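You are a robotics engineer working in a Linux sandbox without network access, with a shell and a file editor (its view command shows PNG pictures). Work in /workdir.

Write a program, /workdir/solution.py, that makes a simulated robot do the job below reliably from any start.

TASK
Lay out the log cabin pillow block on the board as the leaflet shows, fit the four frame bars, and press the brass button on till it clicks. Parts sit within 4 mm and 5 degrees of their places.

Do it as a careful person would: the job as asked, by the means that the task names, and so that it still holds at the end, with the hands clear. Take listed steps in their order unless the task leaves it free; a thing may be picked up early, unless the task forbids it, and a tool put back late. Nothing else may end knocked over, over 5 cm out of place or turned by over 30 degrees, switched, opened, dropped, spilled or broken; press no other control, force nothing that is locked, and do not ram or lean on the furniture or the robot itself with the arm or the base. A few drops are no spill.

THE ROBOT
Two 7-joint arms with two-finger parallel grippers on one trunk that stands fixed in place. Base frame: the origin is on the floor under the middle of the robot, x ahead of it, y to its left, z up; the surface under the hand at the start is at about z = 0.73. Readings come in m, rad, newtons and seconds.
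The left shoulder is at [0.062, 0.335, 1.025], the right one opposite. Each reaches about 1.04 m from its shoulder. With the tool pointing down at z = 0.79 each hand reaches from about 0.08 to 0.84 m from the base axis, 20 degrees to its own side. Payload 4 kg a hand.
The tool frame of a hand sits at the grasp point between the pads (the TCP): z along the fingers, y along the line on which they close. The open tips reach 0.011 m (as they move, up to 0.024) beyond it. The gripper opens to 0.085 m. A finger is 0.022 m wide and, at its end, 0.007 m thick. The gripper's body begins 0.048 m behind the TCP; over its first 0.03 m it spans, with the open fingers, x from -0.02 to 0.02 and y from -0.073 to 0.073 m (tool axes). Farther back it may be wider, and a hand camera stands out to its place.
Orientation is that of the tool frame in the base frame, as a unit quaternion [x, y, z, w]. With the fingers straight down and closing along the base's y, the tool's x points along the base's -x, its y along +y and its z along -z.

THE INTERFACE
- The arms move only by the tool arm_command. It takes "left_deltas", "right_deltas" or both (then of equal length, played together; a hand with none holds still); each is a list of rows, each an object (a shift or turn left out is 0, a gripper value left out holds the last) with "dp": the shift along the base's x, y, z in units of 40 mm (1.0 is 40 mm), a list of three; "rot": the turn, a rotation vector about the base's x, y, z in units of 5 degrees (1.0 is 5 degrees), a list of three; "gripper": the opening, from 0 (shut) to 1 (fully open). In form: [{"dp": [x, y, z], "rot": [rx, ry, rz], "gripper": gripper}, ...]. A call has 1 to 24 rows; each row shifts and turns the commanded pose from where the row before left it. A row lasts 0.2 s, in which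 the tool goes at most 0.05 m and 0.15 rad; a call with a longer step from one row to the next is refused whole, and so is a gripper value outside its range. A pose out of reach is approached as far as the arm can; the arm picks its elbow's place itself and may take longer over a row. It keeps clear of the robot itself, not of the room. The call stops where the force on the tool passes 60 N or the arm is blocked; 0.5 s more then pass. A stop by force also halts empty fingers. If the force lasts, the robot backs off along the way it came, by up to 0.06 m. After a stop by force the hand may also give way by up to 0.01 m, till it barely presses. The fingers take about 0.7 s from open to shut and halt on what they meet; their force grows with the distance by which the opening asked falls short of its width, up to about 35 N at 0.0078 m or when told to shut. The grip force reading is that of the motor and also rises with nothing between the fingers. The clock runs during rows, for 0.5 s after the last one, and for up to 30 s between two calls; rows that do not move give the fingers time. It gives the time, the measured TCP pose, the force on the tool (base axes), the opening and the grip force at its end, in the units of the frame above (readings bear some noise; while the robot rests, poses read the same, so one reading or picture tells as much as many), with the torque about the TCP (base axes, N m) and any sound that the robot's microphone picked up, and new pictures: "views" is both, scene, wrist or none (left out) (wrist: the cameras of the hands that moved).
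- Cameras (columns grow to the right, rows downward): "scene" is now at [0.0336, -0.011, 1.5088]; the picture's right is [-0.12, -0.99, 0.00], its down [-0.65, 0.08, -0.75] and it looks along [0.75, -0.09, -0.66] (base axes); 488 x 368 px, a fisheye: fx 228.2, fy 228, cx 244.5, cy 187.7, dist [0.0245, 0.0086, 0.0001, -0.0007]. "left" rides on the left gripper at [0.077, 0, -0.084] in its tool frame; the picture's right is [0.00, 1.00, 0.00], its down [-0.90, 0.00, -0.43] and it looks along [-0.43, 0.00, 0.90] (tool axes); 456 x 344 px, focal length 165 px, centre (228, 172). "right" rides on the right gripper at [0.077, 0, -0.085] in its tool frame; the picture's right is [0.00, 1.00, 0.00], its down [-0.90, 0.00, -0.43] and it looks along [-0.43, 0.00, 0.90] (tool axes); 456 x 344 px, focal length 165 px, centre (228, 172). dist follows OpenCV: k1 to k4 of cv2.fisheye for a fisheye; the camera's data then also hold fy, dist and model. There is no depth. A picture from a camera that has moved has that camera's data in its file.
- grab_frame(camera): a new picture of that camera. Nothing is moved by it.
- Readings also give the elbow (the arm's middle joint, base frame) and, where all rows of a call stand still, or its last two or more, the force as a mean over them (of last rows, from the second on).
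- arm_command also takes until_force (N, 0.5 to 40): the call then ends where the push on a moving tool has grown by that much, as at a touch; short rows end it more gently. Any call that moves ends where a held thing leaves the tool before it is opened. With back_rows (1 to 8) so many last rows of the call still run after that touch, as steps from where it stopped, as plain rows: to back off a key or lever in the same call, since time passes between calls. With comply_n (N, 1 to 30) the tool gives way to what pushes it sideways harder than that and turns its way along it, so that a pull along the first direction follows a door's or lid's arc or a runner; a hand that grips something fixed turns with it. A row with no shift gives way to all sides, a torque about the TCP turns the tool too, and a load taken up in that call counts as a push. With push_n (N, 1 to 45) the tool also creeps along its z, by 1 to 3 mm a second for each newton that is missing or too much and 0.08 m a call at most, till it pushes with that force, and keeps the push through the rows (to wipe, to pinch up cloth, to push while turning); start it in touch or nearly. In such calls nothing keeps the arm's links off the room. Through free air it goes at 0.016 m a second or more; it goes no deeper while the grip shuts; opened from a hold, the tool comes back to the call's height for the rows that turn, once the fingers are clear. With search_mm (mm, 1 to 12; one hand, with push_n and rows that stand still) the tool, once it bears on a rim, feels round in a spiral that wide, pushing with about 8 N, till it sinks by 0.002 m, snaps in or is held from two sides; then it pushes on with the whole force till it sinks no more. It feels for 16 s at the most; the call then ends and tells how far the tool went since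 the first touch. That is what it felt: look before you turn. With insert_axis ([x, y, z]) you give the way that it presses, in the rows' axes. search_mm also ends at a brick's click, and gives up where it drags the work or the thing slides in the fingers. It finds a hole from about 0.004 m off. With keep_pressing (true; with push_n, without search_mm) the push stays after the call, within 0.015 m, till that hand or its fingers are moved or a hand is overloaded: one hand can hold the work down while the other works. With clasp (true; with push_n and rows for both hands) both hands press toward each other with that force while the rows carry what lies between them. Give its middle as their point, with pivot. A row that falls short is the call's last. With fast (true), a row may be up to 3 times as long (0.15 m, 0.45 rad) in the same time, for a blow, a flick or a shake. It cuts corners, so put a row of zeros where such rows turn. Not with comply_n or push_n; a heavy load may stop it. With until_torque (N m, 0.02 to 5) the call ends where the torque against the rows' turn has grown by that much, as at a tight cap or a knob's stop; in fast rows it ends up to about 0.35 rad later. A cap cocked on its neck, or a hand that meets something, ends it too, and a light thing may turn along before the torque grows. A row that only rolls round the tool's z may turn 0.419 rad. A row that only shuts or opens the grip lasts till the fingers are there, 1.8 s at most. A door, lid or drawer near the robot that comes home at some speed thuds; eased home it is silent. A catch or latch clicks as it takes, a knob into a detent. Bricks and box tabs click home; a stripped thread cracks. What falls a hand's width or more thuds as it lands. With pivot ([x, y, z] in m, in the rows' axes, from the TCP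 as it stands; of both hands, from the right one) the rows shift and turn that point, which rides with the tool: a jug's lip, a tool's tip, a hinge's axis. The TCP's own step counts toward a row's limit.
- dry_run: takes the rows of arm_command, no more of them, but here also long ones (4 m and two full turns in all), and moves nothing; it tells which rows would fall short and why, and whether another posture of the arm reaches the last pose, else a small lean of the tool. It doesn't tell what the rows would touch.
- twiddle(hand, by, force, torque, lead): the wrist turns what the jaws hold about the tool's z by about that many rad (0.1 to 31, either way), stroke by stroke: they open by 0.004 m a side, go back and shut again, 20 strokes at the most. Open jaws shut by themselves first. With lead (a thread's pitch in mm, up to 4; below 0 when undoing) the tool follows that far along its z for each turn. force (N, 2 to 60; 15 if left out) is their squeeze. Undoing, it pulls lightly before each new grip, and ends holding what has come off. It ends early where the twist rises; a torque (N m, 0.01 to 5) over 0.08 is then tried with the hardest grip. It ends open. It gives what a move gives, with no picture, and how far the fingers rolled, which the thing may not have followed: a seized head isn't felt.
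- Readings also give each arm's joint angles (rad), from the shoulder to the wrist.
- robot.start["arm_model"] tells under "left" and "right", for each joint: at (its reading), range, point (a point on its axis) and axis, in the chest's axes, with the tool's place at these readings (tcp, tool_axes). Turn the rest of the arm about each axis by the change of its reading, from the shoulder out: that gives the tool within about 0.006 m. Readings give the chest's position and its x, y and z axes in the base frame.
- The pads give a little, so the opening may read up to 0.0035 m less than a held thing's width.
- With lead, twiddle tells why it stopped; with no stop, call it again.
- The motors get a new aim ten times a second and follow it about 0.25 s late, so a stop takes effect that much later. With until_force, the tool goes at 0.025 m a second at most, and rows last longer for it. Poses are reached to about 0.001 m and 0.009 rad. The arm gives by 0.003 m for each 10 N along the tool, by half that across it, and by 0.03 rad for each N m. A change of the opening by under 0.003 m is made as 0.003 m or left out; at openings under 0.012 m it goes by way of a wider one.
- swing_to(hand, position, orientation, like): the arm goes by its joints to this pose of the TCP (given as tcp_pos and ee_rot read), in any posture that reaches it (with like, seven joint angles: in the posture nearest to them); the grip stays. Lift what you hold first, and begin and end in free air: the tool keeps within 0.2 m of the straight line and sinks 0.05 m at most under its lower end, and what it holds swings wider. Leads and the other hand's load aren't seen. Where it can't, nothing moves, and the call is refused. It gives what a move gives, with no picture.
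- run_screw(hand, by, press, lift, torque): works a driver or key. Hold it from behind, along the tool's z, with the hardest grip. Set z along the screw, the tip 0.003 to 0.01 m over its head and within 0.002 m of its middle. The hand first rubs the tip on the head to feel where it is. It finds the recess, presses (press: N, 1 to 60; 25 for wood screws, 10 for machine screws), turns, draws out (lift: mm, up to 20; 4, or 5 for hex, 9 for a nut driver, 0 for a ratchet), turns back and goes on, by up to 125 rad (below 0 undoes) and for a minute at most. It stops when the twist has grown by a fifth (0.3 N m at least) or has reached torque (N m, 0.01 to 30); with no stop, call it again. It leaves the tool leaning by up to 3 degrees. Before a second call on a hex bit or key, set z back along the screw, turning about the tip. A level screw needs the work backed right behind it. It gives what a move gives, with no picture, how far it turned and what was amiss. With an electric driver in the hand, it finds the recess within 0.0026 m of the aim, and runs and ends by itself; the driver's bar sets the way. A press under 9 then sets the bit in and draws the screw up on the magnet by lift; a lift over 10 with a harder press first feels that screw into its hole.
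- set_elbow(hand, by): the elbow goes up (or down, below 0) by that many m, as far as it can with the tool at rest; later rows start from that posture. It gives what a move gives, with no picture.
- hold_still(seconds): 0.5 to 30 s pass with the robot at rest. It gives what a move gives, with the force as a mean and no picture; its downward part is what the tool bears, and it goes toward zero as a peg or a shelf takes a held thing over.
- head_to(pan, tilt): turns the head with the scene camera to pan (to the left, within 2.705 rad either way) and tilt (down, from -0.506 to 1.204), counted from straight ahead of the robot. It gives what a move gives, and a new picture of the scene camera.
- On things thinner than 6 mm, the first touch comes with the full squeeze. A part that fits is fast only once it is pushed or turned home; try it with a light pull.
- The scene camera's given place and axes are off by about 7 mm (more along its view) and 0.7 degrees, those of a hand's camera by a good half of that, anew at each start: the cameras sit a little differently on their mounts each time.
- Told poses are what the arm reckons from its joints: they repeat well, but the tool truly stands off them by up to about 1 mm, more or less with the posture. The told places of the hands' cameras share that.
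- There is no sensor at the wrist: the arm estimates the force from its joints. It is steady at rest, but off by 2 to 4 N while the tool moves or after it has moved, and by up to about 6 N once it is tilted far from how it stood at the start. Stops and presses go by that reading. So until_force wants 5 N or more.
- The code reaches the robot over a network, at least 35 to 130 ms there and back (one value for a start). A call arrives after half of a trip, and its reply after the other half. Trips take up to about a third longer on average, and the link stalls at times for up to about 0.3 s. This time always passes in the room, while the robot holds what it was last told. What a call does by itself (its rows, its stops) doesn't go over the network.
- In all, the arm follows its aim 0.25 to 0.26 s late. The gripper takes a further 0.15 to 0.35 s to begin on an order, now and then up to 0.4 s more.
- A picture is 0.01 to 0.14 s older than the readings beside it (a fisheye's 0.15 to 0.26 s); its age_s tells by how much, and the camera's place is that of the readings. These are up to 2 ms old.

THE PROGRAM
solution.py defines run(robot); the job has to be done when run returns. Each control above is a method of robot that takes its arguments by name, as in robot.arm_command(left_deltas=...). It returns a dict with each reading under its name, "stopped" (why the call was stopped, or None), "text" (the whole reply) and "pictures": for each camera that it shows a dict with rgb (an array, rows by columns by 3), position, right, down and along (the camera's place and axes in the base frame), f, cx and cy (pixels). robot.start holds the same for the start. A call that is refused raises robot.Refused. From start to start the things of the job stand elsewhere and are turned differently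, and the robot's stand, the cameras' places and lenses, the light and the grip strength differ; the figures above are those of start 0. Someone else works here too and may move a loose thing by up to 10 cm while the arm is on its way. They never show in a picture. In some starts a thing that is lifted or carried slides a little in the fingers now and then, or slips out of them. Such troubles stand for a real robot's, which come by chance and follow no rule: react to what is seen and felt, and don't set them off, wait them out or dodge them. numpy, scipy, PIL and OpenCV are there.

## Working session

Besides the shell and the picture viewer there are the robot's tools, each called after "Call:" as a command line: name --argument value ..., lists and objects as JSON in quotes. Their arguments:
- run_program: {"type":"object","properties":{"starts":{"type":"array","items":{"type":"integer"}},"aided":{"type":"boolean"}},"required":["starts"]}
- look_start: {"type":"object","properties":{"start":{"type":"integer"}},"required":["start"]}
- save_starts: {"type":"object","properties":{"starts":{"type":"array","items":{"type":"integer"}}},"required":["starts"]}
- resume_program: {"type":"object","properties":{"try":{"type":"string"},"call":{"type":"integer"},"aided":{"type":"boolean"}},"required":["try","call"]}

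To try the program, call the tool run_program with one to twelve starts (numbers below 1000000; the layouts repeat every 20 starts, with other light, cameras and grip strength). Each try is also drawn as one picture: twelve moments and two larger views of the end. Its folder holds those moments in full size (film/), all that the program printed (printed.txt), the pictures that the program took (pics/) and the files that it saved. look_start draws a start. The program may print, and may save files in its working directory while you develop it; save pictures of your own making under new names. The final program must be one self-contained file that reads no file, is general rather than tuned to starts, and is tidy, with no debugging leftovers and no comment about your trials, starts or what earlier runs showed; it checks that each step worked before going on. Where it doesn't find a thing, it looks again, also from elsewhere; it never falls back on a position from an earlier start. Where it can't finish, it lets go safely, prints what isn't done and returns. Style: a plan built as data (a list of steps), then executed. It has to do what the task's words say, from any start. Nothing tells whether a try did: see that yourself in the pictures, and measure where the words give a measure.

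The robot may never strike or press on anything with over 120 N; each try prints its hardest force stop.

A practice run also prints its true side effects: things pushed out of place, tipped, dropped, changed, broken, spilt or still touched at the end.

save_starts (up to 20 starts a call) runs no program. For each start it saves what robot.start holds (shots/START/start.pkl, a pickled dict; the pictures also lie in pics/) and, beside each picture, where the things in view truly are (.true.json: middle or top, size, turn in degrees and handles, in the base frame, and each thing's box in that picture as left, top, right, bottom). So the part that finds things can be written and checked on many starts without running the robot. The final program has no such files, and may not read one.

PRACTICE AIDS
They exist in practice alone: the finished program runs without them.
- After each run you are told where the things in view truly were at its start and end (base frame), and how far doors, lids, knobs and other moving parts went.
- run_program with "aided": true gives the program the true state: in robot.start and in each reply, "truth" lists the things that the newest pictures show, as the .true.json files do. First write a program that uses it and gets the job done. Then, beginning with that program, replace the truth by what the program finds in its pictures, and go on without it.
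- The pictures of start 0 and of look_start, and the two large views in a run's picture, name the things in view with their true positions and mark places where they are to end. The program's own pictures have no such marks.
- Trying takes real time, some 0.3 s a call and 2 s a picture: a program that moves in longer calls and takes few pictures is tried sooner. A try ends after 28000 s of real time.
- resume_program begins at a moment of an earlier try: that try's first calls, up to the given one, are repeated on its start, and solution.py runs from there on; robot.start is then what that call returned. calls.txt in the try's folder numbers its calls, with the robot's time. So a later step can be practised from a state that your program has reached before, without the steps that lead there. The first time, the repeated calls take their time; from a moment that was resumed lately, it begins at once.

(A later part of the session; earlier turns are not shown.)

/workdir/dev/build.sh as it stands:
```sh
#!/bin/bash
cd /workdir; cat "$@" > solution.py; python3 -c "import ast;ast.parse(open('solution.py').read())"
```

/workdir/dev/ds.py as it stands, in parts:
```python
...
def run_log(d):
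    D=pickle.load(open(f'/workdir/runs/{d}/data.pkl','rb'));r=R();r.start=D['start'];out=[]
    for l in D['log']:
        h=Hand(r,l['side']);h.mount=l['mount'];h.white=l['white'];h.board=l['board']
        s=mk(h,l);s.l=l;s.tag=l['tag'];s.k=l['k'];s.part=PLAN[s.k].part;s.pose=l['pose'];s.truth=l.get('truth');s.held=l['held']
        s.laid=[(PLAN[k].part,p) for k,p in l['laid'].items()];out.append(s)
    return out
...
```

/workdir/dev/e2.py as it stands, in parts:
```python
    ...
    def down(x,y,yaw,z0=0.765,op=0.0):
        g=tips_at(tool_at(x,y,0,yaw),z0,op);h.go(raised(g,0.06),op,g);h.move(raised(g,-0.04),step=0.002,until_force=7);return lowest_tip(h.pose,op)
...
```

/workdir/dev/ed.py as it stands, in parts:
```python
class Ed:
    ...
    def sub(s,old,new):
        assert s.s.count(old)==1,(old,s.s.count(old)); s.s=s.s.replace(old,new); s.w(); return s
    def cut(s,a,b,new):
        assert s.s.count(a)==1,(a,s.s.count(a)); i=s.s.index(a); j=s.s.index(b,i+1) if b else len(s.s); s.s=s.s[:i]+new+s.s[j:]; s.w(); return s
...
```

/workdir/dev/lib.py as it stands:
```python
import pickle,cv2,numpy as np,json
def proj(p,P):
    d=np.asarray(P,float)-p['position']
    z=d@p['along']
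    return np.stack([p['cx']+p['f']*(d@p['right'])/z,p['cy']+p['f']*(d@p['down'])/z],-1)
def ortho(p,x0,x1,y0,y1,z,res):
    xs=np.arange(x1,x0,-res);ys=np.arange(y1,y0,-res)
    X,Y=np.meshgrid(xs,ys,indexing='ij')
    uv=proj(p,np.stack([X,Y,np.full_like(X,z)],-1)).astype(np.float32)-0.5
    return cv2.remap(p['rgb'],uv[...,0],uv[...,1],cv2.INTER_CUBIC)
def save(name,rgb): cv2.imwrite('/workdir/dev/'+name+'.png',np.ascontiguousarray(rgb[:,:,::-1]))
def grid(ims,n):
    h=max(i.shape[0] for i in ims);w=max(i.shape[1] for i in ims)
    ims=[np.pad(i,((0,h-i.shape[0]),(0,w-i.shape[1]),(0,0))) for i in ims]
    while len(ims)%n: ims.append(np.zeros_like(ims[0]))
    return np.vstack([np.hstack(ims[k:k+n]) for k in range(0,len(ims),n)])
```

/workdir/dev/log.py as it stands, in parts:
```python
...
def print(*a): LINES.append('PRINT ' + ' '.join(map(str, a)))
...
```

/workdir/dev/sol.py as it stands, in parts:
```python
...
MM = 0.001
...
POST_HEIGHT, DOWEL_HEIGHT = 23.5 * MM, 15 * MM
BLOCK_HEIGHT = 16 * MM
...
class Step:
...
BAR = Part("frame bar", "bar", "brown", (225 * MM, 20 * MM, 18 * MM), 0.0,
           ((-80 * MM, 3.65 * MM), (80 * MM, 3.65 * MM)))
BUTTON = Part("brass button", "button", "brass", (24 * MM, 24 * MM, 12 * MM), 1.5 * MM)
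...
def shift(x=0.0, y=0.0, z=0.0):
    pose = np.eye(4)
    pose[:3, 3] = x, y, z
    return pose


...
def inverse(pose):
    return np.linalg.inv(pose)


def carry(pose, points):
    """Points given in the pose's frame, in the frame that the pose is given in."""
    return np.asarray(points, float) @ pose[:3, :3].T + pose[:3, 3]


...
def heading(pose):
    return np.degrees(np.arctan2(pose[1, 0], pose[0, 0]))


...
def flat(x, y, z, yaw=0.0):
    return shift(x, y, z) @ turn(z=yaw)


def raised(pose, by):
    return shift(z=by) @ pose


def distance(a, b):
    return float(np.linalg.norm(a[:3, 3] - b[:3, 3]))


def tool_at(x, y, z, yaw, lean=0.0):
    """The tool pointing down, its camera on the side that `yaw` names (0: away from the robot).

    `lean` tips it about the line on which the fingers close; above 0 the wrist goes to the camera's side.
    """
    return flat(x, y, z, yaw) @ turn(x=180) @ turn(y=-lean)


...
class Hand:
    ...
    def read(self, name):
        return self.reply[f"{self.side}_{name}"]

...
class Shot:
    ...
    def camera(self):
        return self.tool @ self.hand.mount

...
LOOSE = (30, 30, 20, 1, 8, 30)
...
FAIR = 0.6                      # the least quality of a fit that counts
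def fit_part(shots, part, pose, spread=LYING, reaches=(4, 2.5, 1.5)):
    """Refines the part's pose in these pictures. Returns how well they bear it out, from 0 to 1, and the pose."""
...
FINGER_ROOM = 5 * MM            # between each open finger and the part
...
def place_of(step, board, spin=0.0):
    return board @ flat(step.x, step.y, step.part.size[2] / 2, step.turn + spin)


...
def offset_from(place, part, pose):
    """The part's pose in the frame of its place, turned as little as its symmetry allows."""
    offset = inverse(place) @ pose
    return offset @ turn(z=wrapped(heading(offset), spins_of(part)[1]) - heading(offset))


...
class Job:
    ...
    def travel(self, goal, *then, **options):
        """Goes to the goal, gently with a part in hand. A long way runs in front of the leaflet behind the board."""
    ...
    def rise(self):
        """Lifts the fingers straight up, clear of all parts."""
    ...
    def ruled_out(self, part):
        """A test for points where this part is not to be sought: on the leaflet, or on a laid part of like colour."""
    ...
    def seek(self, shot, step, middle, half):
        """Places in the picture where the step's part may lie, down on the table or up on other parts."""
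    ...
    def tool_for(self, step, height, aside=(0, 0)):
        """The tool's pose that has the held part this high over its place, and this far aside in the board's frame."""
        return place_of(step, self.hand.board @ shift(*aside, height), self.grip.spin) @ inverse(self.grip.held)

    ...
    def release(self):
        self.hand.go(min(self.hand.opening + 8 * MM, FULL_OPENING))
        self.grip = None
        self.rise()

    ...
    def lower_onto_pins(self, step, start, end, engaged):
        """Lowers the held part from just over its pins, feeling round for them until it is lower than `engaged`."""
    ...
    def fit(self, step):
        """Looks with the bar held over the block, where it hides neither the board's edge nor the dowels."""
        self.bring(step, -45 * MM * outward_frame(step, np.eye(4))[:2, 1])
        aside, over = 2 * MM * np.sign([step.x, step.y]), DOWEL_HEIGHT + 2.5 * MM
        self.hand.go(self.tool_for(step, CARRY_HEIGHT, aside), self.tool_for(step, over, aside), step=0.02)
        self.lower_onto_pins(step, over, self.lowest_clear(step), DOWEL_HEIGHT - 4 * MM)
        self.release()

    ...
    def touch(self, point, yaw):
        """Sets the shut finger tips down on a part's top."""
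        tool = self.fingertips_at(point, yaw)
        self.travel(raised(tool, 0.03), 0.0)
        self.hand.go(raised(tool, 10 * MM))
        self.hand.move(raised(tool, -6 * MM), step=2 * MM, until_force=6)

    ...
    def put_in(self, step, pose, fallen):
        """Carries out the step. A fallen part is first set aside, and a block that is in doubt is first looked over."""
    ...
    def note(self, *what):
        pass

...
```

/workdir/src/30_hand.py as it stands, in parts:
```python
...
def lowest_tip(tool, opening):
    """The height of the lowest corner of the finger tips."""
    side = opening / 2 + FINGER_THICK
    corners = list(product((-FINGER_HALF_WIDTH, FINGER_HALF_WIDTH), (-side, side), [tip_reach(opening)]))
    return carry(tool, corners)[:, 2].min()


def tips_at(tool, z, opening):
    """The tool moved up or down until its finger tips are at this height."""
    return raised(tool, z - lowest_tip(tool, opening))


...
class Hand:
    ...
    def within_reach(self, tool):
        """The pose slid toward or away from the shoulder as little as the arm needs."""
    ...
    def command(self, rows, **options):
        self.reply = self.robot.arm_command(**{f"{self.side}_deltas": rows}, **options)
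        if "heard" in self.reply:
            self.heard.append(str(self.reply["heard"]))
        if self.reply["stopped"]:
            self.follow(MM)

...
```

View /workdir/runs/023_start13/film.png

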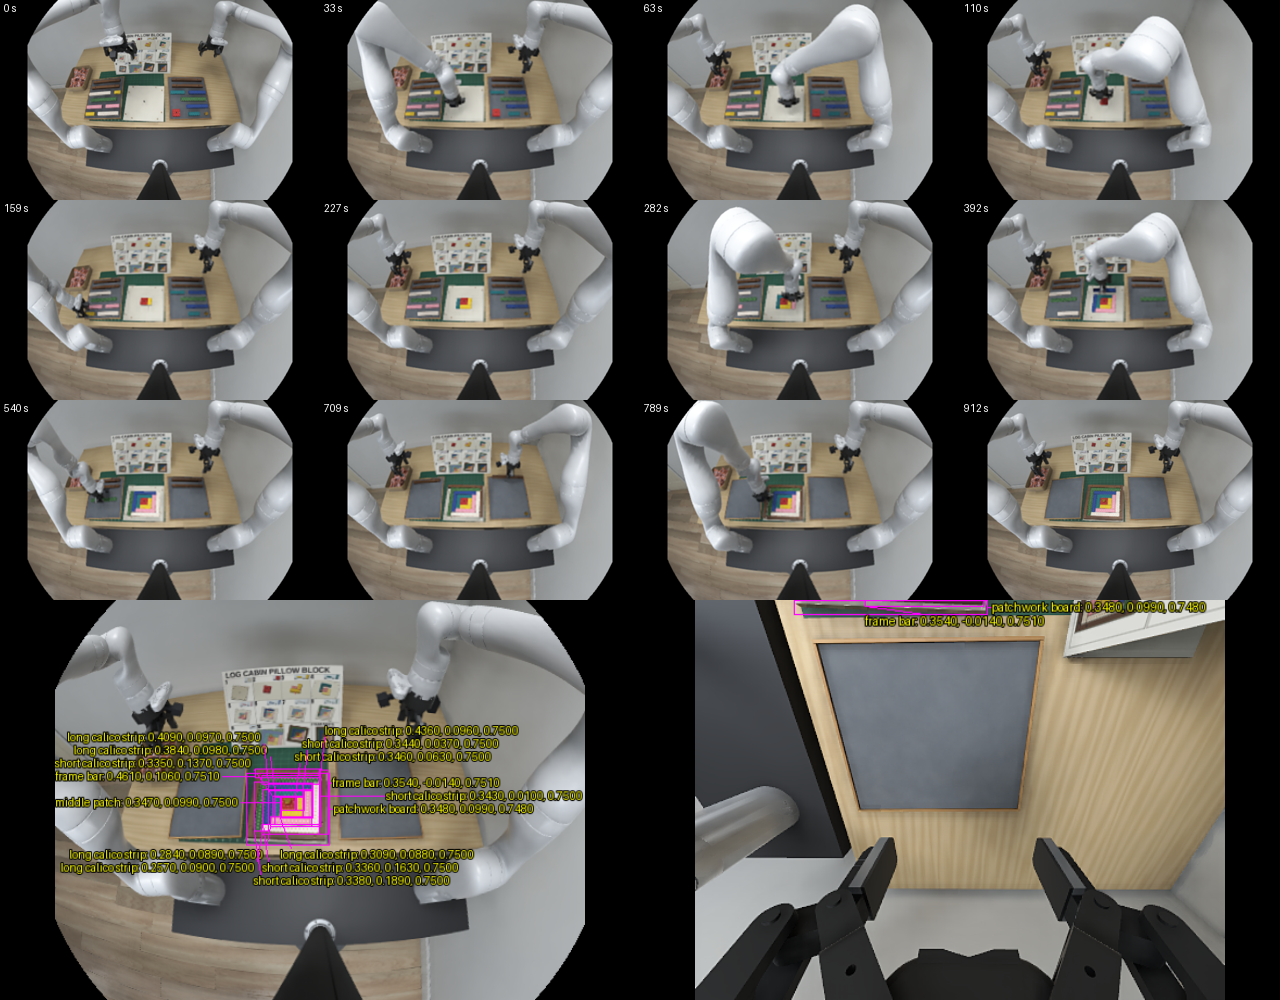

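```bash
cd /workdir; tail -42 runs/023_start13/notes.txt | cut -c1-170; sed -n 345,358p runs/023_start13/calls.txt | cut -c1-200; cat dev/pics.py dev/fits.py
```

```text
16 l t799 c311 loose  [340.4, 211.8, 750.6] yaw -2.0 pitch -0.0 *99/62/90 29/56/-13 99/62/91 52/76/89 0/79/83 #98
16 l t799 c311 found  [340.4, 211.8, 750.6] yaw -2.0 pitch -0.0 *99/62/90 29/56/-13 99/62/91 52/76/89 0/79/83 #98
16 l t799 c311 board  [0.0, -0.5, 0.0] [0.0, 0.0, -0.1] ((0.82), (1033.0)) #98
16 l t799 c311 seat   [-0.1, -0.2, 0.0] [-0.0, 0.0, 0.0] ((0.82), (1033.0)) #98
17 r t813 c314 view   [260.7, -304.2, 743.3] yaw 16.0 pitch 0.0 ((1.0), 0.84) #99
17 r t816 c315 loose  [260.6, -304.3, 743.4] yaw 16.0 pitch 0.0 [(0.76), (1.0), (0.56), (1.0)] #100
17 r t816 c315 found  [260.6, -304.3, 743.4] yaw 16.0 pitch 0.0 [(0.76), (1.0), (0.56), (1.0)] #100
17 r t820 c316 board  [0.3, 0.3, 0.0] [0.0, -0.0, 0.1] ((0.89), (1047.0)) #101
17 r t820 c316 STRUCK 6 None ((0.89), (1047.0)) #101
 6 r t823 c317 board  [0.0, -0.2, 0.0] [0.0, -0.0, 0.0] ((0.88), (711.0)) #102
 6 r t823 c317 view   [282.9, 88.1, 750.3] yaw 87.8 pitch 0.0 ((0.97), 0.9) #102
 6 r t826 c318 loose  [282.8, 88.1, 750.4] yaw 87.7 pitch 0.0 *99/86/97 12/65/-14 99/86/97 100/86/97 0/89/94 #103
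 6 r t826 c318 found  [282.8, 88.1, 750.4] yaw 87.7 pitch 0.0 *99/86/97 12/65/-14 99/86/97 100/86/97 0/89/94 #103
 6 r t826 c318 board  [0.1, 0.0, 0.0] [0.0, -0.0, -0.1] ((0.87), (1232.0)) #103
 6 r t826 c318 seat   [0.0, 0.7, 0.0] [-0.0, -0.0, -0.3] ((0.87), (1232.0)) #103
17 r t835 c320 view   [260.8, -304.2, 743.4] yaw 16.1 pitch 0.0 ((1.0), 0.85) #104
17 r t838 c321 loose  [257.2, -308.3, 736.4] yaw 16.0 pitch -0.0 [(1.0), (1.0), (0.61), (1.0)] #105
17 r t838 c321 found  [257.2, -308.3, 736.4] yaw 16.0 pitch -0.0 [(1.0), (1.0), (0.61), (1.0)] #105
17 r t838 c321 crowd 0.05 [6.6, -0.0, 22.9] [-178.2, 0.0, 25.1] [(1.0), (1.0), (0.61), (1.0)] #105
   c325 DRIFT right [0.7, -1.1, 2.9] [0.1, -0.2, 0.0]
17 r t845 c325 shut   [-0.5, 1.3, -2.9] [0.0, 0.2, -0.0] ('None', [0.4, -0.4, 8.8], 0.0232)
   c326 DRIFT right [0.9, -2.4, -3.1] [-0.1, -0.2, -0.1]
17 r t853 c328 held   [-3.7, 0.1, 0.6] [0.0, 0.9, 0.0] ((1.0), 0.91) #106
17 r t853 c328 board  [-0.0, -0.0, 0.0] [0.0, 0.0, 0.0] ((0.83), (621.0)) #106
17 r t858 c332 low    [-0.7, -0.3, 18.0] [-0.0, 0.1, 0.0] ('None', [1.2, -1.0, 0.8], 0.0232)
17 r t866 c337 touch  [0.0, 0.0, 8.5] [0.0, 0.0, 0.0] ('stopped in row 4 (righ', [0.3, 0.5, 1.6], 0.0)
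17 r t879 c342 press  [0.0, 0.0, 8.1] [0.0, 0.0, 0.0] ('None', [-7.3, -9.6, 44.1], 0.0)
   c343 DRIFT right [0.5, 1.1, -13.6] [0.3, -0.4, 0.1]
   c344 DRIFT right [0.1, -0.5, -12.0] [0.0, -0.1, 0.1]
17 r t884 c346 board  [0.4, 0.5, 0.0] [-0.0, -0.0, -0.0] ((0.86), (919.0)) #107
17 r t884 c346 view   None ((0.55), 0.88) #107
17 r t884 c346 moved  [349.4, 93.3, 743.3] yaw 0.0 pitch 0.0 ((0.55), 0.88) #107
17 r t886 c347 board  [-0.1, -0.1, 0.0] [-0.0, -0.0, 0.0] ((0.86), (879.0)) #108
17 r t886 c347 view   [349.0, 91.7, 743.3] yaw 0.0 pitch -0.0 ((0.79), 0.95) #108
17 r t889 c348 loose  [350.3, 101.3, 764.4] yaw -0.0 pitch -0.0 [(0.71), (0.88), (0.79)] #109
17 r t889 c348 found  [350.3, 101.3, 764.4] yaw -0.0 pitch -0.0 [(0.71), (0.88), (0.79)] #109
17 r t889 c348 board  [0.0, 0.0, 0.0] [-0.0, -0.0, -0.0] ((0.85), (1603.0)) #109
17 r t889 c348 seat   [2.9, 2.1, 16.0] [0.0, 0.0, 2.0] ((0.85), (1603.0)) #109
17 r t894 c351 touch  [0.0, 0.0, 8.0] [0.0, 0.0, 0.0] ('stopped in row 5 (righ', [0.2, -3.3, 1.5], 0.0)
   c355 HEARD snap STOP stopped in row 10 (right hand): the force on the tool passed its limit at 60 N (the readings are from after the stop); the commanded pose is now t
17 r t905 c355 press  [0.0, 0.0, 0.4] [0.0, 0.0, 0.0] ('stopped in row 10 (rig', [0.8, -2.0, 4.7], 0.0)
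PRINT All done.
345 881.5 s arm_command
346 884.4 s arm_command
347 885.9 s arm_command
348 889.0 s arm_command
349 891.8 s arm_command
350 892.6 s arm_command
351 894.3 s arm_command
352 896.9 s arm_command
353 899.6 s arm_command
354 902.2 s arm_command
355 905.1 s arm_command
356 906.2 s arm_command
357 911.6 s arm_command
from ds import *
import sys
S=run_log(sys.argv[1]);ims=[]
for i in map(int,sys.argv[2:]):
    s=S[i];print(i,s.k,s.tag,s.hand.side,'c',s.l.get('call'),(s.tool[:3,3]*1000).round(),heading(s.tool).round(),s.tool[:3,2].round(2))
    ims.append(s.rgb.astype(np.uint8))
k=1.4 if len(ims)<=4 else 1
lib.save('t',lib.grid([cv2.resize(i,None,fx=k,fy=k) for i in ims],2 if len(ims)<=4 else 3))
from ds import *
import sys
S=run_log(sys.argv[1]);ims=[];idx=list(map(int,sys.argv[2:]))
for i in idx:
    s=S[i];P=s.pose
    t=min(s.truth,key=lambda t:np.linalg.norm(t['centre']-(P if P is not None else s.tool)[:3,3])+10*abs(t['size'][0]-s.part.size[0])) if s.truth else {}
    print(i,s.k,s.tag,s.hand.side,'c',s.l.get('call'),None if P is None else (P[:3,3]*1000).round(),'true',t.get('centre'),t.get('yaw'),t.get('tilt'))
    k=1.4 if len(idx)<=4 else 1
    ims.append(show_edges(s,[] if P is None else [part_edges(s,s.part,P,2)],P,k))
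lib.save('t',lib.grid(ims,2 if len(ims)<=4 else 3))
```

```bash
cd /workdir; cat src/[0-8]*.py > dev/sol.py; cd dev; cat ds.py | head -70; python3 fits.py 023_start13 104 105 106 109
```

```text
from sol import *
import lib,pickle
class R: pass
def mk(h,l):
    tcp=l['tcp'] if 'tcp' in l else (camera_pose(l['pic'])@inverse(h.told_mount))[:3,3]
    h.reply={h.side+'_grip_width':l['opening'],h.side+'_tcp_pos':tcp,'pictures':{h.side:l['pic']}}
    return Shot(h)
def load(name='set1.pkl'):
    S=pickle.load(open(name,'rb'));out=[]
    for k,D in sorted(S.items()):
        r=R();r.start=D['start']
        for side in ('left','right'):
            h=Hand(r,side);c=D['cal'][side];h.mount=c['mount'];h.white=c['white'];h.board=c['board']
            for l in D['log']:
                if l['side']==side:
                    s=mk(h,l);s.tag=l['tag'];s.start=k;s.thing=l.get('thing');s.truth=D['truth'];out.append(s)
    return out
PARTS=[s.part for s in PLAN[:13]]+[BAR,BAR]
def truth_pose(t): return flat(*t['centre'],t['yaw'])
def draw(s,part,P,k=4,box=None,reach=1.5):
    e=part_edges(s,part,P,reach)
    im=cv2.resize(s.rgb.astype(np.uint8),None,fx=k,fy=k,interpolation=cv2.INTER_CUBIC)
    m=s.project(carry(P,e.points))
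    for a,b,f in zip(m,e.pixels,e.found):
        cv2.circle(im,tuple(((a+.5)*k-.5).round().astype(int)),1,(255,0,255),-1)
        if f: cv2.circle(im,tuple(((b+.5)*k-.5).round().astype(int)),1,(0,255,0),-1)
    if len(m)==0: return im[:10,:10]
    lo=np.maximum(m.min(0)-10,0).astype(int)*k;hi=(m.max(0)+10).astype(int)*k
    return im[lo[1]:hi[1],lo[0]:hi[0]]
def row(ims):
    h=max(i.shape[0] for i in ims)
    return np.hstack([np.pad(i,((0,h-i.shape[0]),(0,4),(0,0))) for i in ims])
def run_shots(d):
    D=pickle.load(open(f'/workdir/runs/{d}/data.pkl','rb'));r=R();r.start=D['start'];out=[]
    for l in D['log']:
        h=Hand(r,l['side']);h.mount=l['mount'];h.white=l['white'];h.board=l['board']
        s=mk(h,l);s.tag=l['tag'];s.k=l['k'];s.part=PLAN[s.k].part;s.pose=l['pose'];s.truth=l.get('truth');out.append(s)
    return out
def run_log(d):
    D=pickle.load(open(f'/workdir/runs/{d}/data.pkl','rb'));r=R();r.start=D['start'];out=[]
    for l in D['log']:
        h=Hand(r,l['side']);h.mount=l['mount'];h.white=l['white'];h.board=l['board']
        s=mk(h,l);s.l=l;s.tag=l['tag'];s.k=l['k'];s.part=PLAN[s.k].part;s.pose=l['pose'];s.truth=l.get('truth');s.held=l['held']
        s.laid=[(PLAN[k].part,p) for k,p in l['laid'].items()];out.append(s)
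    return out
def show_edges(s,edges,pose,k=2.6):
    im=cv2.resize(s.rgb.astype(np.uint8),None,fx=k,fy=k,interpolation=cv2.INTER_CUBIC)
    for e in edges:
        m=s.project(carry(pose,e.points))
        for a,b,f,g in zip(m,e.pixels,e.weights>0,e.agree(pose)):
            cv2.circle(im,tuple(((a+.5)*k-.5).round().astype(int)),1,(255,0,255),-1)
            if f: cv2.circle(im,tuple(((b+.5)*k-.5).round().astype(int)),1,(0,255,0) if g else (255,0,0),-1)
    return im
def board_edge_list(s,pose,reach=3):
    edges=[board_edges(s,pose,reach)]
    for part,place in s.laid:
        edges.append(part_edges(s,part,pose@place,reach));edges[-1].points=carry(place,edges[-1].points)
    return edges
104 17 view right c 320 [ 261. -304.  743.] true [0.345, 0.062, 0.75] -2.0 0
105 17 loose right c 321 [ 257. -308.  736.] true [0.345, 0.062, 0.75] -2.0 0
106 17 held right c 328 [345.  95. 783.] true [0.346, 0.099, 0.75] -92.0 0
109 17 loose right c 348 [350. 101. 764.] true [0.347, 0.099, 0.75] -92.0 0
```

View /workdir/dev/t.png

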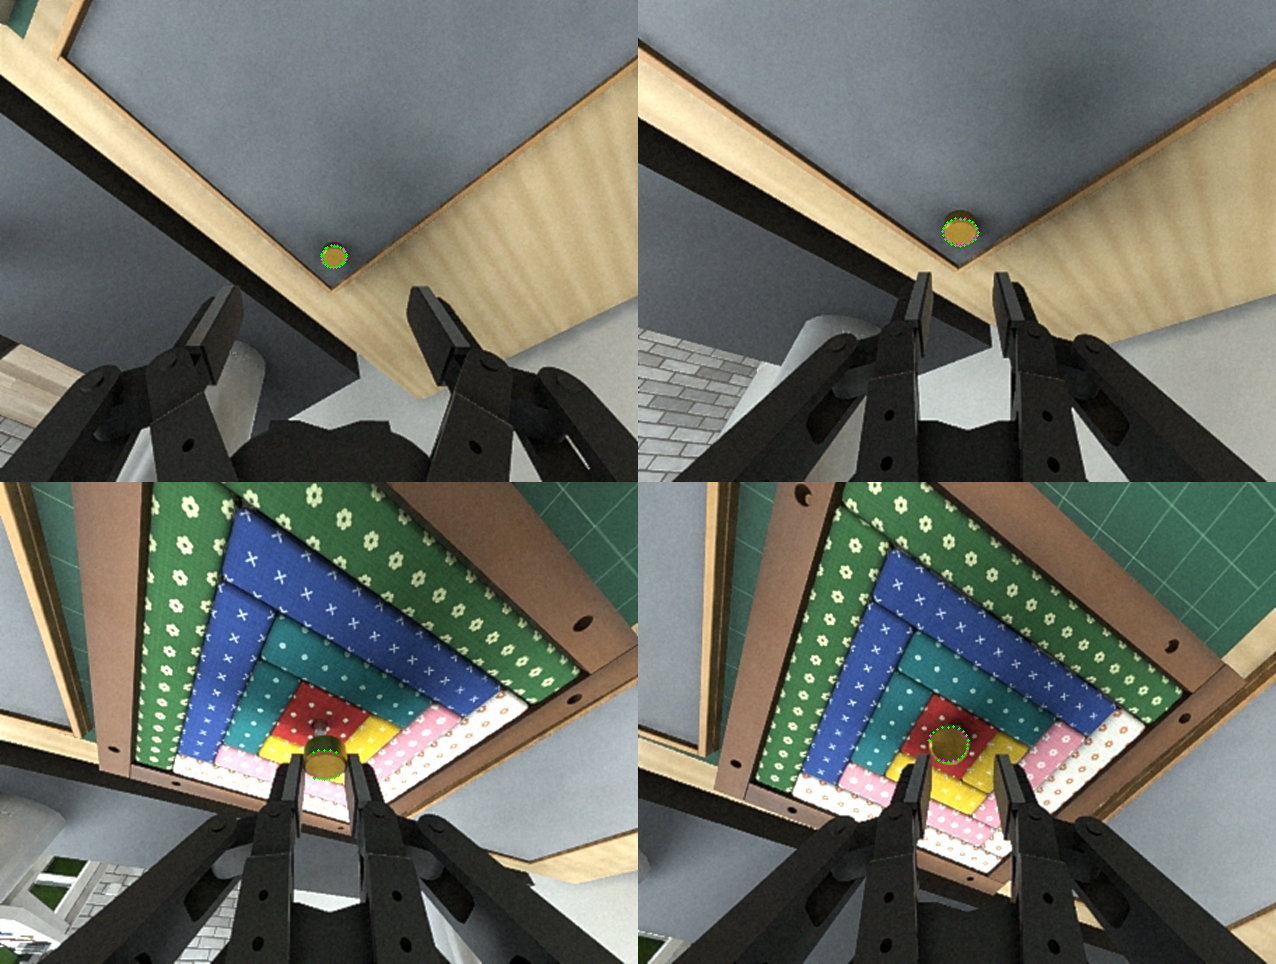

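```bash
cd /workdir/dev; cat > b1.py <<'E'
from ds import *
import glob,os
for d in sorted(glob.glob('/workdir/runs/0[12]*/data.pkl'))[-22:]:
    r=d.split('/')[-2]
    try: S=run_log(r)
    except Exception as e: continue
    for i,s in enumerate(S):
        if s.k==17 and s.tag=='loose' and s.pose is not None:
            v=S[i-1];near=s.pose
            q,p=fit_part([v,s],BUTTON,near,LOOSE,(7,4,2,1.5))
            a=v.camera[:3,3]-p[:3,3];b=s.camera[:3,3]-p[:3,3]
            ang=np.degrees(np.arccos(a@b/np.linalg.norm(a)/np.linalg.norm(b)))
            print(r,i,'ang %.0f'%ang,'used',(near[:3,3]*1e3).round(1),'loose',round(q,2),(p[:3,3]*1e3).round(1),'floor+6',round(s.hand.board[2,3]*1e3+1,1))
E
python3 b1.py; grep -h "^17.* held " ../runs/0[12]*/notes.txt | cut -c1-90 | tail -20; grep -h "^17.* touch " ../runs/0[12]*/notes.txt | cut -c1-45 | tail -20
```

```text
012_start0 78 ang 12 used [ 280.5 -330.6  743.4] loose 1.0 [ 281.5 -330.1  745.4] floor+6 743.4
014_start2 100 ang 17 used [ 411.5 -366.6  743.1] loose 1.0 [ 411.6 -366.8  743. ] floor+6 743.1
014_start2 103 ang 16 used [548.3  61.2 767.2] loose 0.99 [547.6  60.6 767.1] floor+6 743.1
014_start2 105 ang 16 used [548.1  60.8 766. ] loose 0.81 [547.5  60.2 766. ] floor+6 743.1
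014_start4 128 ang 15 used [ 322.2 -352.8  743.3] loose 1.0 [ 322.3 -353.2  742.4] floor+6 743.3
014_start4 131 ang 16 used [462.1  50.  766.1] loose 0.99 [462.2  49.4 765.8] floor+6 743.3
014_start4 133 ang 16 used [462.2  50.8 765.5] loose 1.0 [462.   50.5 765.5] floor+6 743.3
014_start5 99 ang 16 used [ 409.9 -354.8  742.9] loose 0.91 [ 410.2 -354.4  744.1] floor+6 742.9
014_start5 102 ang 16 used [521.3  45.9 766.1] loose 0.95 [520.6  45.6 765.8] floor+6 742.9
014_start5 104 ang 16 used [520.7  46.3 764.6] loose 0.95 [520.6  46.3 764.8] floor+6 742.9
017_start3 105 ang 23 used [ 310.  -354.5  743.2] loose 1.0 [ 310.2 -355.2  741.5] floor+6 743.2
017_start3 108 ang 16 used [431.5  61.9 765.6] loose 1.0 [430.8  62.2 766.4] floor+6 743.2
017_start3 110 ang 16 used [431.9  62.8 764.5] loose 1.0 [431.3  61.9 764.6] floor+6 743.2
017_start9 94 ang 9 used [ 288.6 -335.1  742.8] loose 1.0 [ 287.8 -336.3  740.7] floor+6 742.8
017_start9 97 ang 18 used [ 289.5 -333.9  742.8] loose 1.0 [ 289.3 -333.9  742.4] floor+6 742.8
017_start9 100 ang 16 used [455.1  53.3 766.3] loose 0.76 [453.4  53.4 763.1] floor+6 742.8
017_start9 102 ang 16 used [453.5  53.2 762.5] loose 0.75 [453.5  53.1 762.4] floor+6 742.8
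017_start9 104 ang 16 used [455.3  54.1 765. ] loose 0.81 [454.7  53.4 765.1] floor+6 742.8
017_start9 106 ang 16 used [454.1  53.3 762.5] loose 0.76 [454.3  53.3 762.8] floor+6 742.8
017_start9 108 ang 16 used [453.4  52.9 760.7] loose 0.79 [453.4  53.  760.7] floor+6 742.8
017_start9 110 ang 16 used [453.3  53.  760.4] loose 0.8 [453.3  53.  760. ] floor+6 742.8
017_start9 112 ang 17 used [454.4  53.  762. ] loose 0.79 [454.4  53.  762.2] floor+6 742.8
017_start9 116 ang 17 used [454.4  54.  763.8] loose 1.0 [454.1  54.1 763.5] floor+6 743.0
017_start9 118 ang 18 used [454.6  53.6 763.2] loose 1.0 [454.3  53.5 762.8] floor+6 743.0
017_start9 120 ang 18 used [456.2  53.6 765.3] loose 1.0 [456.   53.8 765.3] floor+6 743.0
017_start9 122 ang 17 used [455.6  53.3 763.8] loose 1.0 [455.5  53.3 763.6] floor+6 743.0
017_start9 124 ang 18 used [456.4  52.9 764.5] loose 1.0 [456.2  53.1 764.5] floor+6 743.0
017_start9 126 ang 18 used [457.   52.8 764.7] loose 1.0 [456.9  52.9 764.7] floor+6 743.0
017_start9 128 ang 17 used [456.9  52.5 763.1] loose 1.0 [456.6  52.6 763.1] floor+6 743.0
017_start9 130 ang 18 used [457.3  52.2 763.3] loose 1.0 [457.3  52.1 763.4] floor+6 743.0
017_start9 132 ang 18 used [458.7  51.9 764.5] loose 1.0 [458.4  51.8 764.2] floor+6 743.0
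017_start9 134 ang 17 used [458.4  51.4 763.6] loose 1.0 [458.4  51.6 763.5] floor+6 743.0
017_start9 136 ang 18 used [459.8  51.2 765. ] loose 0.97 [459.8  51.5 765. ] floor+6 743.0
017_start9 138 ang 20 used [460.3  50.5 764.5] loose 0.91 [459.8  50.7 764.2] floor+6 743.0
019_start6 148 ang 17 used [ 409.8 -354.9  742.8] loose 1.0 [ 410.  -354.9  743.2] floor+6 742.8
019_start6 151 ang 17 used [ 409.8 -355.1  742.8] loose 1.0 [ 409.9 -355.2  742.7] floor+6 742.8
019_start7 129 ang 15 used [ 370.7 -348.1  743.3] loose 1.0 [ 370.8 -348.   743.6] floor+6 743.3
019_start7 132 ang 15 used [ 370.8 -348.   743.3] loose 1.0 [ 370.8 -348.3  742.5] floor+6 743.3
019_start9 180 ang 9 used [ 288.7 -335.2  742.6] loose 1.0 [ 288.4 -335.7  742. ] floor+6 742.6
019_start9 183 ang 20 used [ 288.9 -335.1  742.6] loose 1.0 [ 288.2 -335.8  740.8] floor+6 742.6
023_start10 113 ang 15 used [ 464.7 -391.5  742.9] loose 1.0 [ 465.  -391.7  742.6] floor+6 742.9
023_start10 116 ang 15 used [ 464.7 -391.4  742.9] loose 1.0 [ 464.9 -391.9  741.7] floor+6 742.9
023_start13 100 ang 10 used [ 260.6 -304.3  743.4] loose 1.0 [ 261.2 -303.8  744.4] floor+6 743.3
023_start13 105 ang 10 used [ 257.2 -308.3  736.4] loose 1.0 [ 261.1 -303.9  744.4] floor+6 743.3
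023_start13 109 ang 18 used [350.3 101.3 764.4] loose 0.86 [350.  101.4 764.2] floor+6 743.3
023_start8 109 ang 10 used [ 246.2 -394.9  736.1] loose 1.0 [ 245.6 -393.3  741.8] floor+6 743.1
023_start8 112 ang 12 used [ 246.4 -394.9  736.1] loose 1.0 [ 245.9 -393.6  740.9] floor+6 743.1
17 r t660 c322 held   [-0.2, 0.0, -0.5] [0.0, -1.4, 0.0] (([1., 1.]), 0.99) #79
17 r t728 c346 held   [-0.5, 0.1, -0.5] [0.0, -1.1, 0.0] (([1. , 0.8]), 0.98) #101
17 r t1021 c497 held   [0.1, -0.0, -0.3] [-0.0, -0.9, -0.0] (([1., 1.]), 0.99) #129
17 r t729 c337 held   [0.6, -0.0, -0.4] [-0.0, -1.3, -0.0] (([1., 1.]), 0.98) #100
17 r t762 c373 held   [0.4, -0.0, -0.0] [-0.0, -0.8, -0.0] (([0.4, 1. ]), 0.95) #106
17 r t690 c322 held   [-7.1, -0.1, 0.4] [-0.0, 0.2, 0.0] (([1. , 0.7]), 0.71) #95
17 r t753 c363 held   [-0.3, 0.0, -0.1] [-0.0, -0.5, -0.0] (([1., 1.]), 1.0) #98
17 r t1032 c436 held   [-0.1, -0.0, -0.4] [-0.0, -0.8, -0.0] ((0.76), 1.0) #152
17 r t922 c405 held   [0.1, -0.0, -0.2] [-0.0, -0.8, -0.0] ((0.76), 0.96) #133
17 r t1287 c585 held   None ((0.62), 0.31) #184
17 r t868 c367 held   [0.3, 0.1, -0.3] [0.0, -0.5, 0.0] ((0.91), 0.99) #117
17 r t853 c328 held   [-3.7, 0.1, 0.6] [0.0, 0.9, 0.0] ((1.0), 0.91) #106
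17 r t813 c326 held   [0.4, 0.3, 0.3] [-0.0, 0.3, -0.0] ((0.76), 0.94) #113
17 r t1044 c446 touch  [0.0, 0.0, 1.7] [0.0, 
17 r t932 c413 touch  [0.0, 0.0, 1.2] [0.0, 0
17 r t1300 c595 touch  [0.0, 0.0, 1.8] [0.0, 
17 r t880 c377 touch  [0.0, 0.0, 1.7] [0.0, 0
17 r t866 c337 touch  [0.0, 0.0, 8.5] [0.0, 0
17 r t894 c351 touch  [0.0, 0.0, 8.0] [0.0, 0
17 r t825 c336 touch  [0.0, 0.0, 8.3] [0.0, 0
```

```bash
cd /workdir; tail -22 runs/023_start8/notes.txt | cut -c1-150; grep -c STRUCK runs/02[03]*/notes.txt runs/019*/notes.txt; cd dev; python3 pics.py 023_start13 101
```

```text
16 l t774 c313 found  [384.8, 113.3, 750.9] yaw 1.3 pitch 0.0 *98/72/95 36/70/12 99/72/95 54/89/95 0/92/88 #107
16 l t774 c313 board  [-0.1, -0.1, 0.0] [0.0, 0.0, 0.1] ((0.79), (1021.0)) #107
16 l t774 c313 seat   [0.1, 0.3, -0.0] [0.0, -0.0, -0.1] ((0.79), (1021.0)) #107
17 r t786 c316 view   [245.5, -392.5, 743.1] yaw 0.1 pitch 0.0 ((1.0), 0.86) #108
17 r t789 c317 loose  [246.2, -394.9, 736.1] yaw 0.0 pitch 0.0 [(1.0), (1.0), (0.55), (1.0)] #109
17 r t789 c317 found  [246.2, -394.9, 736.1] yaw 0.0 pitch 0.0 [(1.0), (1.0), (0.55), (1.0)] #109
17 r t794 c318 board  [-0.6, -0.5, 0.0] [-0.0, -0.0, -0.1] ((0.84), (967.0)) #110
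17 r t798 c319 view   [245.6, -395.2, 736.1] yaw 0.1 pitch -0.0 ((1.0), 0.9) #111
17 r t801 c320 loose  [246.4, -394.9, 736.1] yaw 0.1 pitch 0.0 [(1.0), (1.0), (0.53), (1.0)] #112
17 r t801 c320 found  [246.4, -394.9, 736.1] yaw 0.1 pitch 0.0 [(1.0), (1.0), (0.53), (1.0)] #112
17 r t801 c320 crowd 0.01 [-6.6, -0.0, 22.9] [-178.2, -0.0, -25.1] [(1.0), (1.0), (0.53), (1.0)] #112
17 r t804 c322 blocked [0.1, 0.2, -2.6] [0.1, 0.0, -0.1] ('stopped in row 6 (righ', [-0.9, 0.6, 4.1], 0.034)
17 r t805 c323 shut   [0.6, -0.4, -3.2] [0.1, 0.0, -0.1] ('None', [-0.9, -0.9, 5.4], 0.024)
17 r t813 c326 held   [0.4, 0.3, 0.3] [-0.0, 0.3, -0.0] ((0.76), 0.94) #113
17 r t813 c326 board  [-0.0, -0.0, 0.0] [0.0, -0.0, -0.1] ((0.73), (466.0)) #113
17 r t818 c331 low    [0.3, 0.3, 17.4] [0.0, 0.0, 0.0] ('None', [-1.6, -0.2, 2.1], 0.0235)
17 r t825 c336 touch  [0.0, 0.0, 8.3] [0.0, 0.0, 0.0] ('stopped in row 5 (righ', [-1.4, -1.1, 1.0], 0.0)
   c341 HEARD snap STOP None
17 r t838 c341 press  [0.0, 0.0, 0.1] [0.0, 0.0, 0.0] ('None', [4.0, -10.3, 42.8], 0.0)
   c341 DRIFT right [9.4, -0.9, -8.0] [0.6, -1.1, -0.4]
   c342 DRIFT right [-8.9, -0.1, -21.5] [0.1, -0.1, 0.1]
PRINT All done.
runs/020_start10/notes.txt:0
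runs/020_start13/notes.txt:0
runs/023_start10/notes.txt:0
runs/023_start13/notes.txt:1
runs/023_start8/notes.txt:0
runs/019_start6/notes.txt:0
runs/019_start7/notes.txt:0
runs/019_start9/notes.txt:0
101 17 board right c 316 [347.  67. 942.] 90.0 [ 0. -0. -1.]
```

View /workdir/dev/t.png

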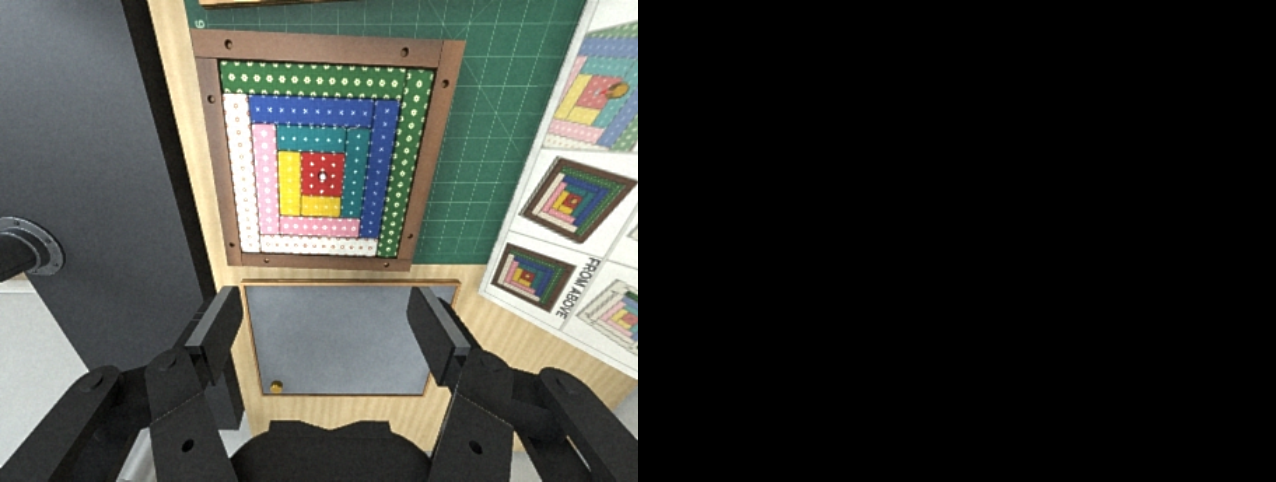

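```bash
cd /workdir/dev; cat ed.py; cat > e.py <<'E'
from ed import Ed
Ed('60').sub('''    fits.append((*fit_part(shots, part, near, LOOSE, (7, 4, 2, 1.5)), 0.0))
    if part is BUTTON:
        quality, pose, _ = max(fits, key=lambda fit: fit[0] + fit[2])
        shots[-1].stats = [round(f[0], 2) for f in fits]; shots[-1].fitted = pose
''','''    quality, free = fit_part(shots, part, near, LOOSE, (7, 4, 2, 1.5))
    fits.append((quality, free, 0.0))
    if part is BUTTON:          # it has no pattern, and so few edges that they fit at more than one height
        quality, pose, _ = max(fits, key=lambda fit: fit[0] + fit[2] - 40 * abs(fit[1][2, 3] - free[2, 3]))
        shots[-1].stats = [(round(f[0], 2), round(f[1][2, 3] * 1000)) for f in fits]; shots[-1].fitted = pose
''')
Ed('70').sub('''    """A pose from which the camera sees both ends of the part, a little from the side that faces the board's middle."""
    hand, pose = grip.hand, grip.tool @ grip.held
    tool = tool_at(*pose[:3, 3], heading(grip.tool))
    ahead = 60 * MM if part is BUTTON else max(0.0, part.size[0] / 2 - 25 * MM)
    aside = np.copysign(40 * MM, carry(inverse(tool), hand.board[:3, 3])[1])
    return hand.within_reach(tips_at(tool @ shift(ahead - hand.mount[0, 3], aside), pose[2, 3] + 0.085, 0.0))
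''','''    """A pose from which the camera sees both ends of the part, a little from the side that faces the board's middle.

    The other side is taken where the arm can't get far enough from the line of sight that it has over the grip.
    """
    hand, pose = grip.hand, grip.tool @ grip.held
    tool = tool_at(*pose[:3, 3], heading(grip.tool))
    ahead, aside = (60 * MM, 60 * MM) if part is BUTTON else (max(0.0, part.size[0] / 2 - 25 * MM), 40 * MM)
    aside = np.copysign(aside, carry(inverse(tool), hand.board[:3, 3])[1])

    def sight_from(tool):
        sight = (tool @ hand.mount - pose)[:3, 3]
        return sight / np.linalg.norm(sight)

    views = [hand.within_reach(tips_at(tool @ shift(ahead - hand.mount[0, 3], side * aside), pose[2, 3] + 0.085, 0.0))
             for side in (1, -1)]
    return max(views, key=lambda view: min(0.22, np.linalg.norm(sight_from(view) - sight_from(raised(grip.tool, HOVER)))))
''').sub('''CARRY_HEIGHT = 34 * MM''','''HOVER = 40 * MM                 # over the grip, for the last look
CARRY_HEIGHT = 34 * MM''')
Ed('80').sub('''            if quality < 0.75 or self.ruled_out(part)(pose[:3, 3]):
                fitted = pose
                found = self.seek(view, step, guess[:3, 3], 0.2)
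                if not found:
                    return None
                pose = max(found, key=lambda seen: seen[0] - 2 * distance(seen[1], guess))[1]
                if distance(pose, guess) > 20 * MM or abs(heading(offset_from(guess, part, pose))) > 20:
                    self.note("moved", pose)
                    guess = pose
                    continue
                self.note("sought", pose)
                pose = max((quality - 0.1, fitted), fit_part([view], part, pose), (0.5, pose), key=lambda fit: fit[0])[1]
            guess = pose
''','''            if quality < 0.75 or self.ruled_out(part)(pose[:3, 3]):
                found = self.seek(view, step, guess[:3, 3], 0.2)
                if not found:
                    return None
                _, rough = max(found, key=lambda seen: seen[0] - 2 * distance(seen[1], guess))
                if distance(rough, guess) > 25 * MM or abs(heading(offset_from(guess, part, rough))) > 20:
                    self.note("moved", rough)
                    guess = rough
                    continue
                self.note("sought", rough)
                _, pose = max((quality - 0.1, pose), (0.5, rough), fit_part([view], part, rough), key=lambda fit: fit[0])
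            guess = pose
''').sub("self.travel(raised(grip.tool, 0.04), part.size[1]","self.travel(raised(grip.tool, HOVER), part.size[1]").sub('''        self.travel(above)
''','''        self.travel(above, part.size[1] + 2 * FINGER_ROOM)
''').sub('''        if quality > FAIR and part is not BUTTON and (part is BAR or distance(pose, expected) > 3.5 * MM):
''','''        if quality > FAIR and distance(pose, expected) > {"bar": 0.0, "button": 1.5 * MM}.get(part.kind, 3.5 * MM):
''').cut('''        self.release()
        self.press_home(step)
''','''    # ------------------------------------------------------------------------ checking and correcting''','''        self.release()
        if distance(self.feel_button(step), seat_of(step, self.hand.board)) < 4 * MM:
            self.press_home(step)

    def feel_button(self, step):
        """Sets the finger tips down over the post. Returns the pose of a button whose top is where they rest."""
        seat = seat_of(step, self.hand.board)
        self.touch(carry(seat, [0, 0, BUTTON.size[2] / 2]), heading(self.hand.aim))
        self.note("touch", shift(z=lowest_tip(self.hand.pose, 0.0) - BUTTON.size[2] / 2 - seat[2, 3]))
        return flat(*seat[:2, 3], lowest_tip(self.hand.pose, 0.0) - BUTTON.size[2] / 2, heading(seat))

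    def press_home(self, step):
        """Presses the button under the finger tips, harder and harder. It is home once it has clicked and is felt to be down."""
        def clicked():
            return any(word in sound for hand in self.hands for sound in hand.heard for word in ("snap", "click"))

        hand, seat = self.hand, seat_of(step, self.hand.board)
        for force in (12, 20, 28, 36, 45):
            if not clicked():
                hand.command([{}] * 10, push_n=force)
        proud = lowest_tip(hand.pose, 0.0) - seat[2, 3] - BUTTON.size[2] / 2
        self.note("press", shift(z=proud))
        if abs(proud) < (2.5 * MM if clicked() else MM):
            self.laid[step] = inverse(hand.board) @ seat
        self.rise()

''')
E
sed -n 1,20p ed.py >/dev/null
```

```text
class Ed:
    def __init__(s,name):
        import glob; s.p=glob.glob(f'/workdir/src/{name}*')[0]; s.s=open(s.p).read()
    def sub(s,old,new):
        assert s.s.count(old)==1,(old,s.s.count(old)); s.s=s.s.replace(old,new); s.w(); return s
    def cut(s,a,b,new):
        assert s.s.count(a)==1,(a,s.s.count(a)); i=s.s.index(a); j=s.s.index(b,i+1) if b else len(s.s); s.s=s.s[:i]+new+s.s[j:]; s.w(); return s
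    def w(s): open(s.p,'w').write(s.s)
```

```bash
cd /workdir/dev; python3 - <<'E'
s=open('e.py').read()
i=s.index(".cut('''        self.release()\n        self.press_home(step)")
s=s[:i]+'''.cut("""        self.lower_onto_pins(step, POST_HEIGHT + 2.5 * MM, BLOCK_HEIGHT + 2 * MM, POST_HEIGHT - 3 * MM)
""","""    # ------------------------------------------------------------------------ checking and correcting""",\'\'\'        self.lower_onto_pins(step, POST_HEIGHT + 2.5 * MM - step.z, 2 * MM, POST_HEIGHT - 3 * MM - step.z)
        self.release()
        self.press_home(step)

    def press_home(self, step):
        """Presses the button, if it is felt to sit on its post, harder and harder until it clicks and is down.

        Returns how high over its place it is felt in the end.
        """
        def clicked():
            return any(word in sound for hand in self.hands for sound in hand.heard for word in ("snap", "click"))

        hand, place = self.hand, place_of(step, self.hand.board)
        top = carry(place, [0, 0, BUTTON.size[2] / 2])
        self.touch(top, heading(hand.aim))
        proud = lowest_tip(hand.pose, 0.0) - top[2]
        self.note("touch", shift(z=proud))
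        for force in (12, 20, 28, 36, 45):
            if -2 * MM < proud < 4 * MM and not clicked():
                hand.command([{}] * 10, push_n=force)
        proud = lowest_tip(hand.pose, 0.0) - top[2]
        self.note("press", shift(z=proud))
        self.rise()
        if abs(proud) < (2.5 * MM if clicked() else MM):
            self.laid[step] = inverse(hand.board) @ place
        return proud

\'\'\').sub("""        elif part is BUTTON and np.hypot(along, out) < 4 * MM:
            self.press_home(step)
""","""        elif part is BUTTON and np.hypot(along, out) < 6 * MM:
            proud = self.press_home(step)
            if proud > 4 * MM:          # it stands on top of the post
                self.put_in(step, raised(frame, proud), False)
""").sub("raised(place_of(step, self.hand.board), BLOCK_HEIGHT * (step.part is BUTTON))","place_of(step, self.hand.board)").sub("""*source[:2, 3], heading(source))""","""*carry(source, [0, 0, -step.part.size[2] / 2]), heading(source))""").sub("self.tool_for(back, source[2, 3] - step.part.size[2] / 2)","self.tool_for(back, 0.0)")
Ed('70').sub("flat(step.x, step.y, step.part.size[2] / 2, step.turn + spin)","flat(step.x, step.y, step.z + step.part.size[2] / 2, step.turn + spin)")
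E=Ed('10').sub("""    x: float                    # the part's place in the board's frame
    y: float
""","""    x: float                    # the place of the middle of the part's underside, in the board's frame
    y: float
    z: float
""").sub("Step(action, part, x * MM, y * MM, turn) for action, part, x, y, turn in","Step(action, part, x * MM, y * MM, z * MM, turn) for action, part, x, y, z, turn in")
import re
E.s=re.sub(r'(\\n    \\("\\w+", .*, -?\\d+, -?\\d+), (\\d+)\\),',r'\\1, 0, \\2),',E.s).replace('BUTTON, 0, 0, 0, 0','BUTTON, 0, 0, 16, 0');E.w()
'''
open('e.py','w').write(s)
E
python3 e.py; cd ..; sed -n 36,62p src/10_kit.py; cat src/[0-8]*.py > dev/sol.py; dev/build.sh src/[0-9]*.py dev/log.py; grep -n "c31[0-9]" runs/023_start8/notes.txt | tail -8 | cut -c1-80
```

```text
BAR = Part("frame bar", "bar", "brown", (225 * MM, 20 * MM, 18 * MM), 0.0,
           ((-80 * MM, 3.65 * MM), (80 * MM, 3.65 * MM)))
BUTTON = Part("brass button", "button", "brass", (24 * MM, 24 * MM, 12 * MM), 1.5 * MM)

PLAN = [Step(action, part, x * MM, y * MM, z * MM, turn) for action, part, x, y, z, turn in [
    ("thread", PATCH, 0, 0, 0, 0),
    ("lay", strip("short yellow", 48), 0, -37, 0, 0),
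    ("lay", strip("long yellow", 74), -37, -13, 0, 90),
    ("lay", strip("short teal", 74), -13, 37, 0, 0),
    ("lay", strip("long teal", 100), 37, 0, 0, 90),
    ("lay", strip("short pink", 100), 0, -63, 0, 0),
    ("lay", strip("long pink", 126), -63, -13, 0, 90),
    ("lay", strip("short blue", 126), -13, 63, 0, 0),
    ("lay", strip("long blue", 152), 63, 0, 0, 90),
    ("lay", strip("short white", 152), 0, -89, 0, 0),
    ("lay", strip("long white", 178), -89, -13, 0, 90),
    ("lay", strip("short green", 178), -13, 89, 0, 0),
    ("lay", strip("long green", 204), 89, 0, 0, 90),
    ("fit", BAR, 113, 10, 0, 90),
    ("fit", BAR, 10, -113, 0, 0),
    ("fit", BAR, -113, -10, 0, 90),
    ("fit", BAR, -10, 113, 0, 0),
    ("press", BUTTON, 0, 0, 16, 0),
]]
# Before the first bar and before the button, all that has been laid is looked over.
CHECKPOINTS = [next(step for step in PLAN if step.action == action) for action in ("fit", "press")]
# (x, y, height) of the post and the dowels.
292:16 l t774 c313 found  [384.8, 113.3, 750.9] yaw 1.3 pitch 0.0 *98/72/95 36/7
293:16 l t774 c313 board  [-0.1, -0.1, 0.0] [0.0, 0.0, 0.1] ((0.79), (1021.0)) #
294:16 l t774 c313 seat   [0.1, 0.3, -0.0] [0.0, -0.0, -0.1] ((0.79), (1021.0)) 
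295:17 r t786 c316 view   [245.5, -392.5, 743.1] yaw 0.1 pitch 0.0 ((1.0), 0.86)
296:17 r t789 c317 loose  [246.2, -394.9, 736.1] yaw 0.0 pitch 0.0 [(1.0), (1.0)
297:17 r t789 c317 found  [246.2, -394.9, 736.1] yaw 0.0 pitch 0.0 [(1.0), (1.0)
298:17 r t794 c318 board  [-0.6, -0.5, 0.0] [-0.0, -0.0, -0.1] ((0.84), (967.0))
299:17 r t798 c319 view   [245.6, -395.2, 736.1] yaw 0.1 pitch -0.0 ((1.0), 0.9)
```

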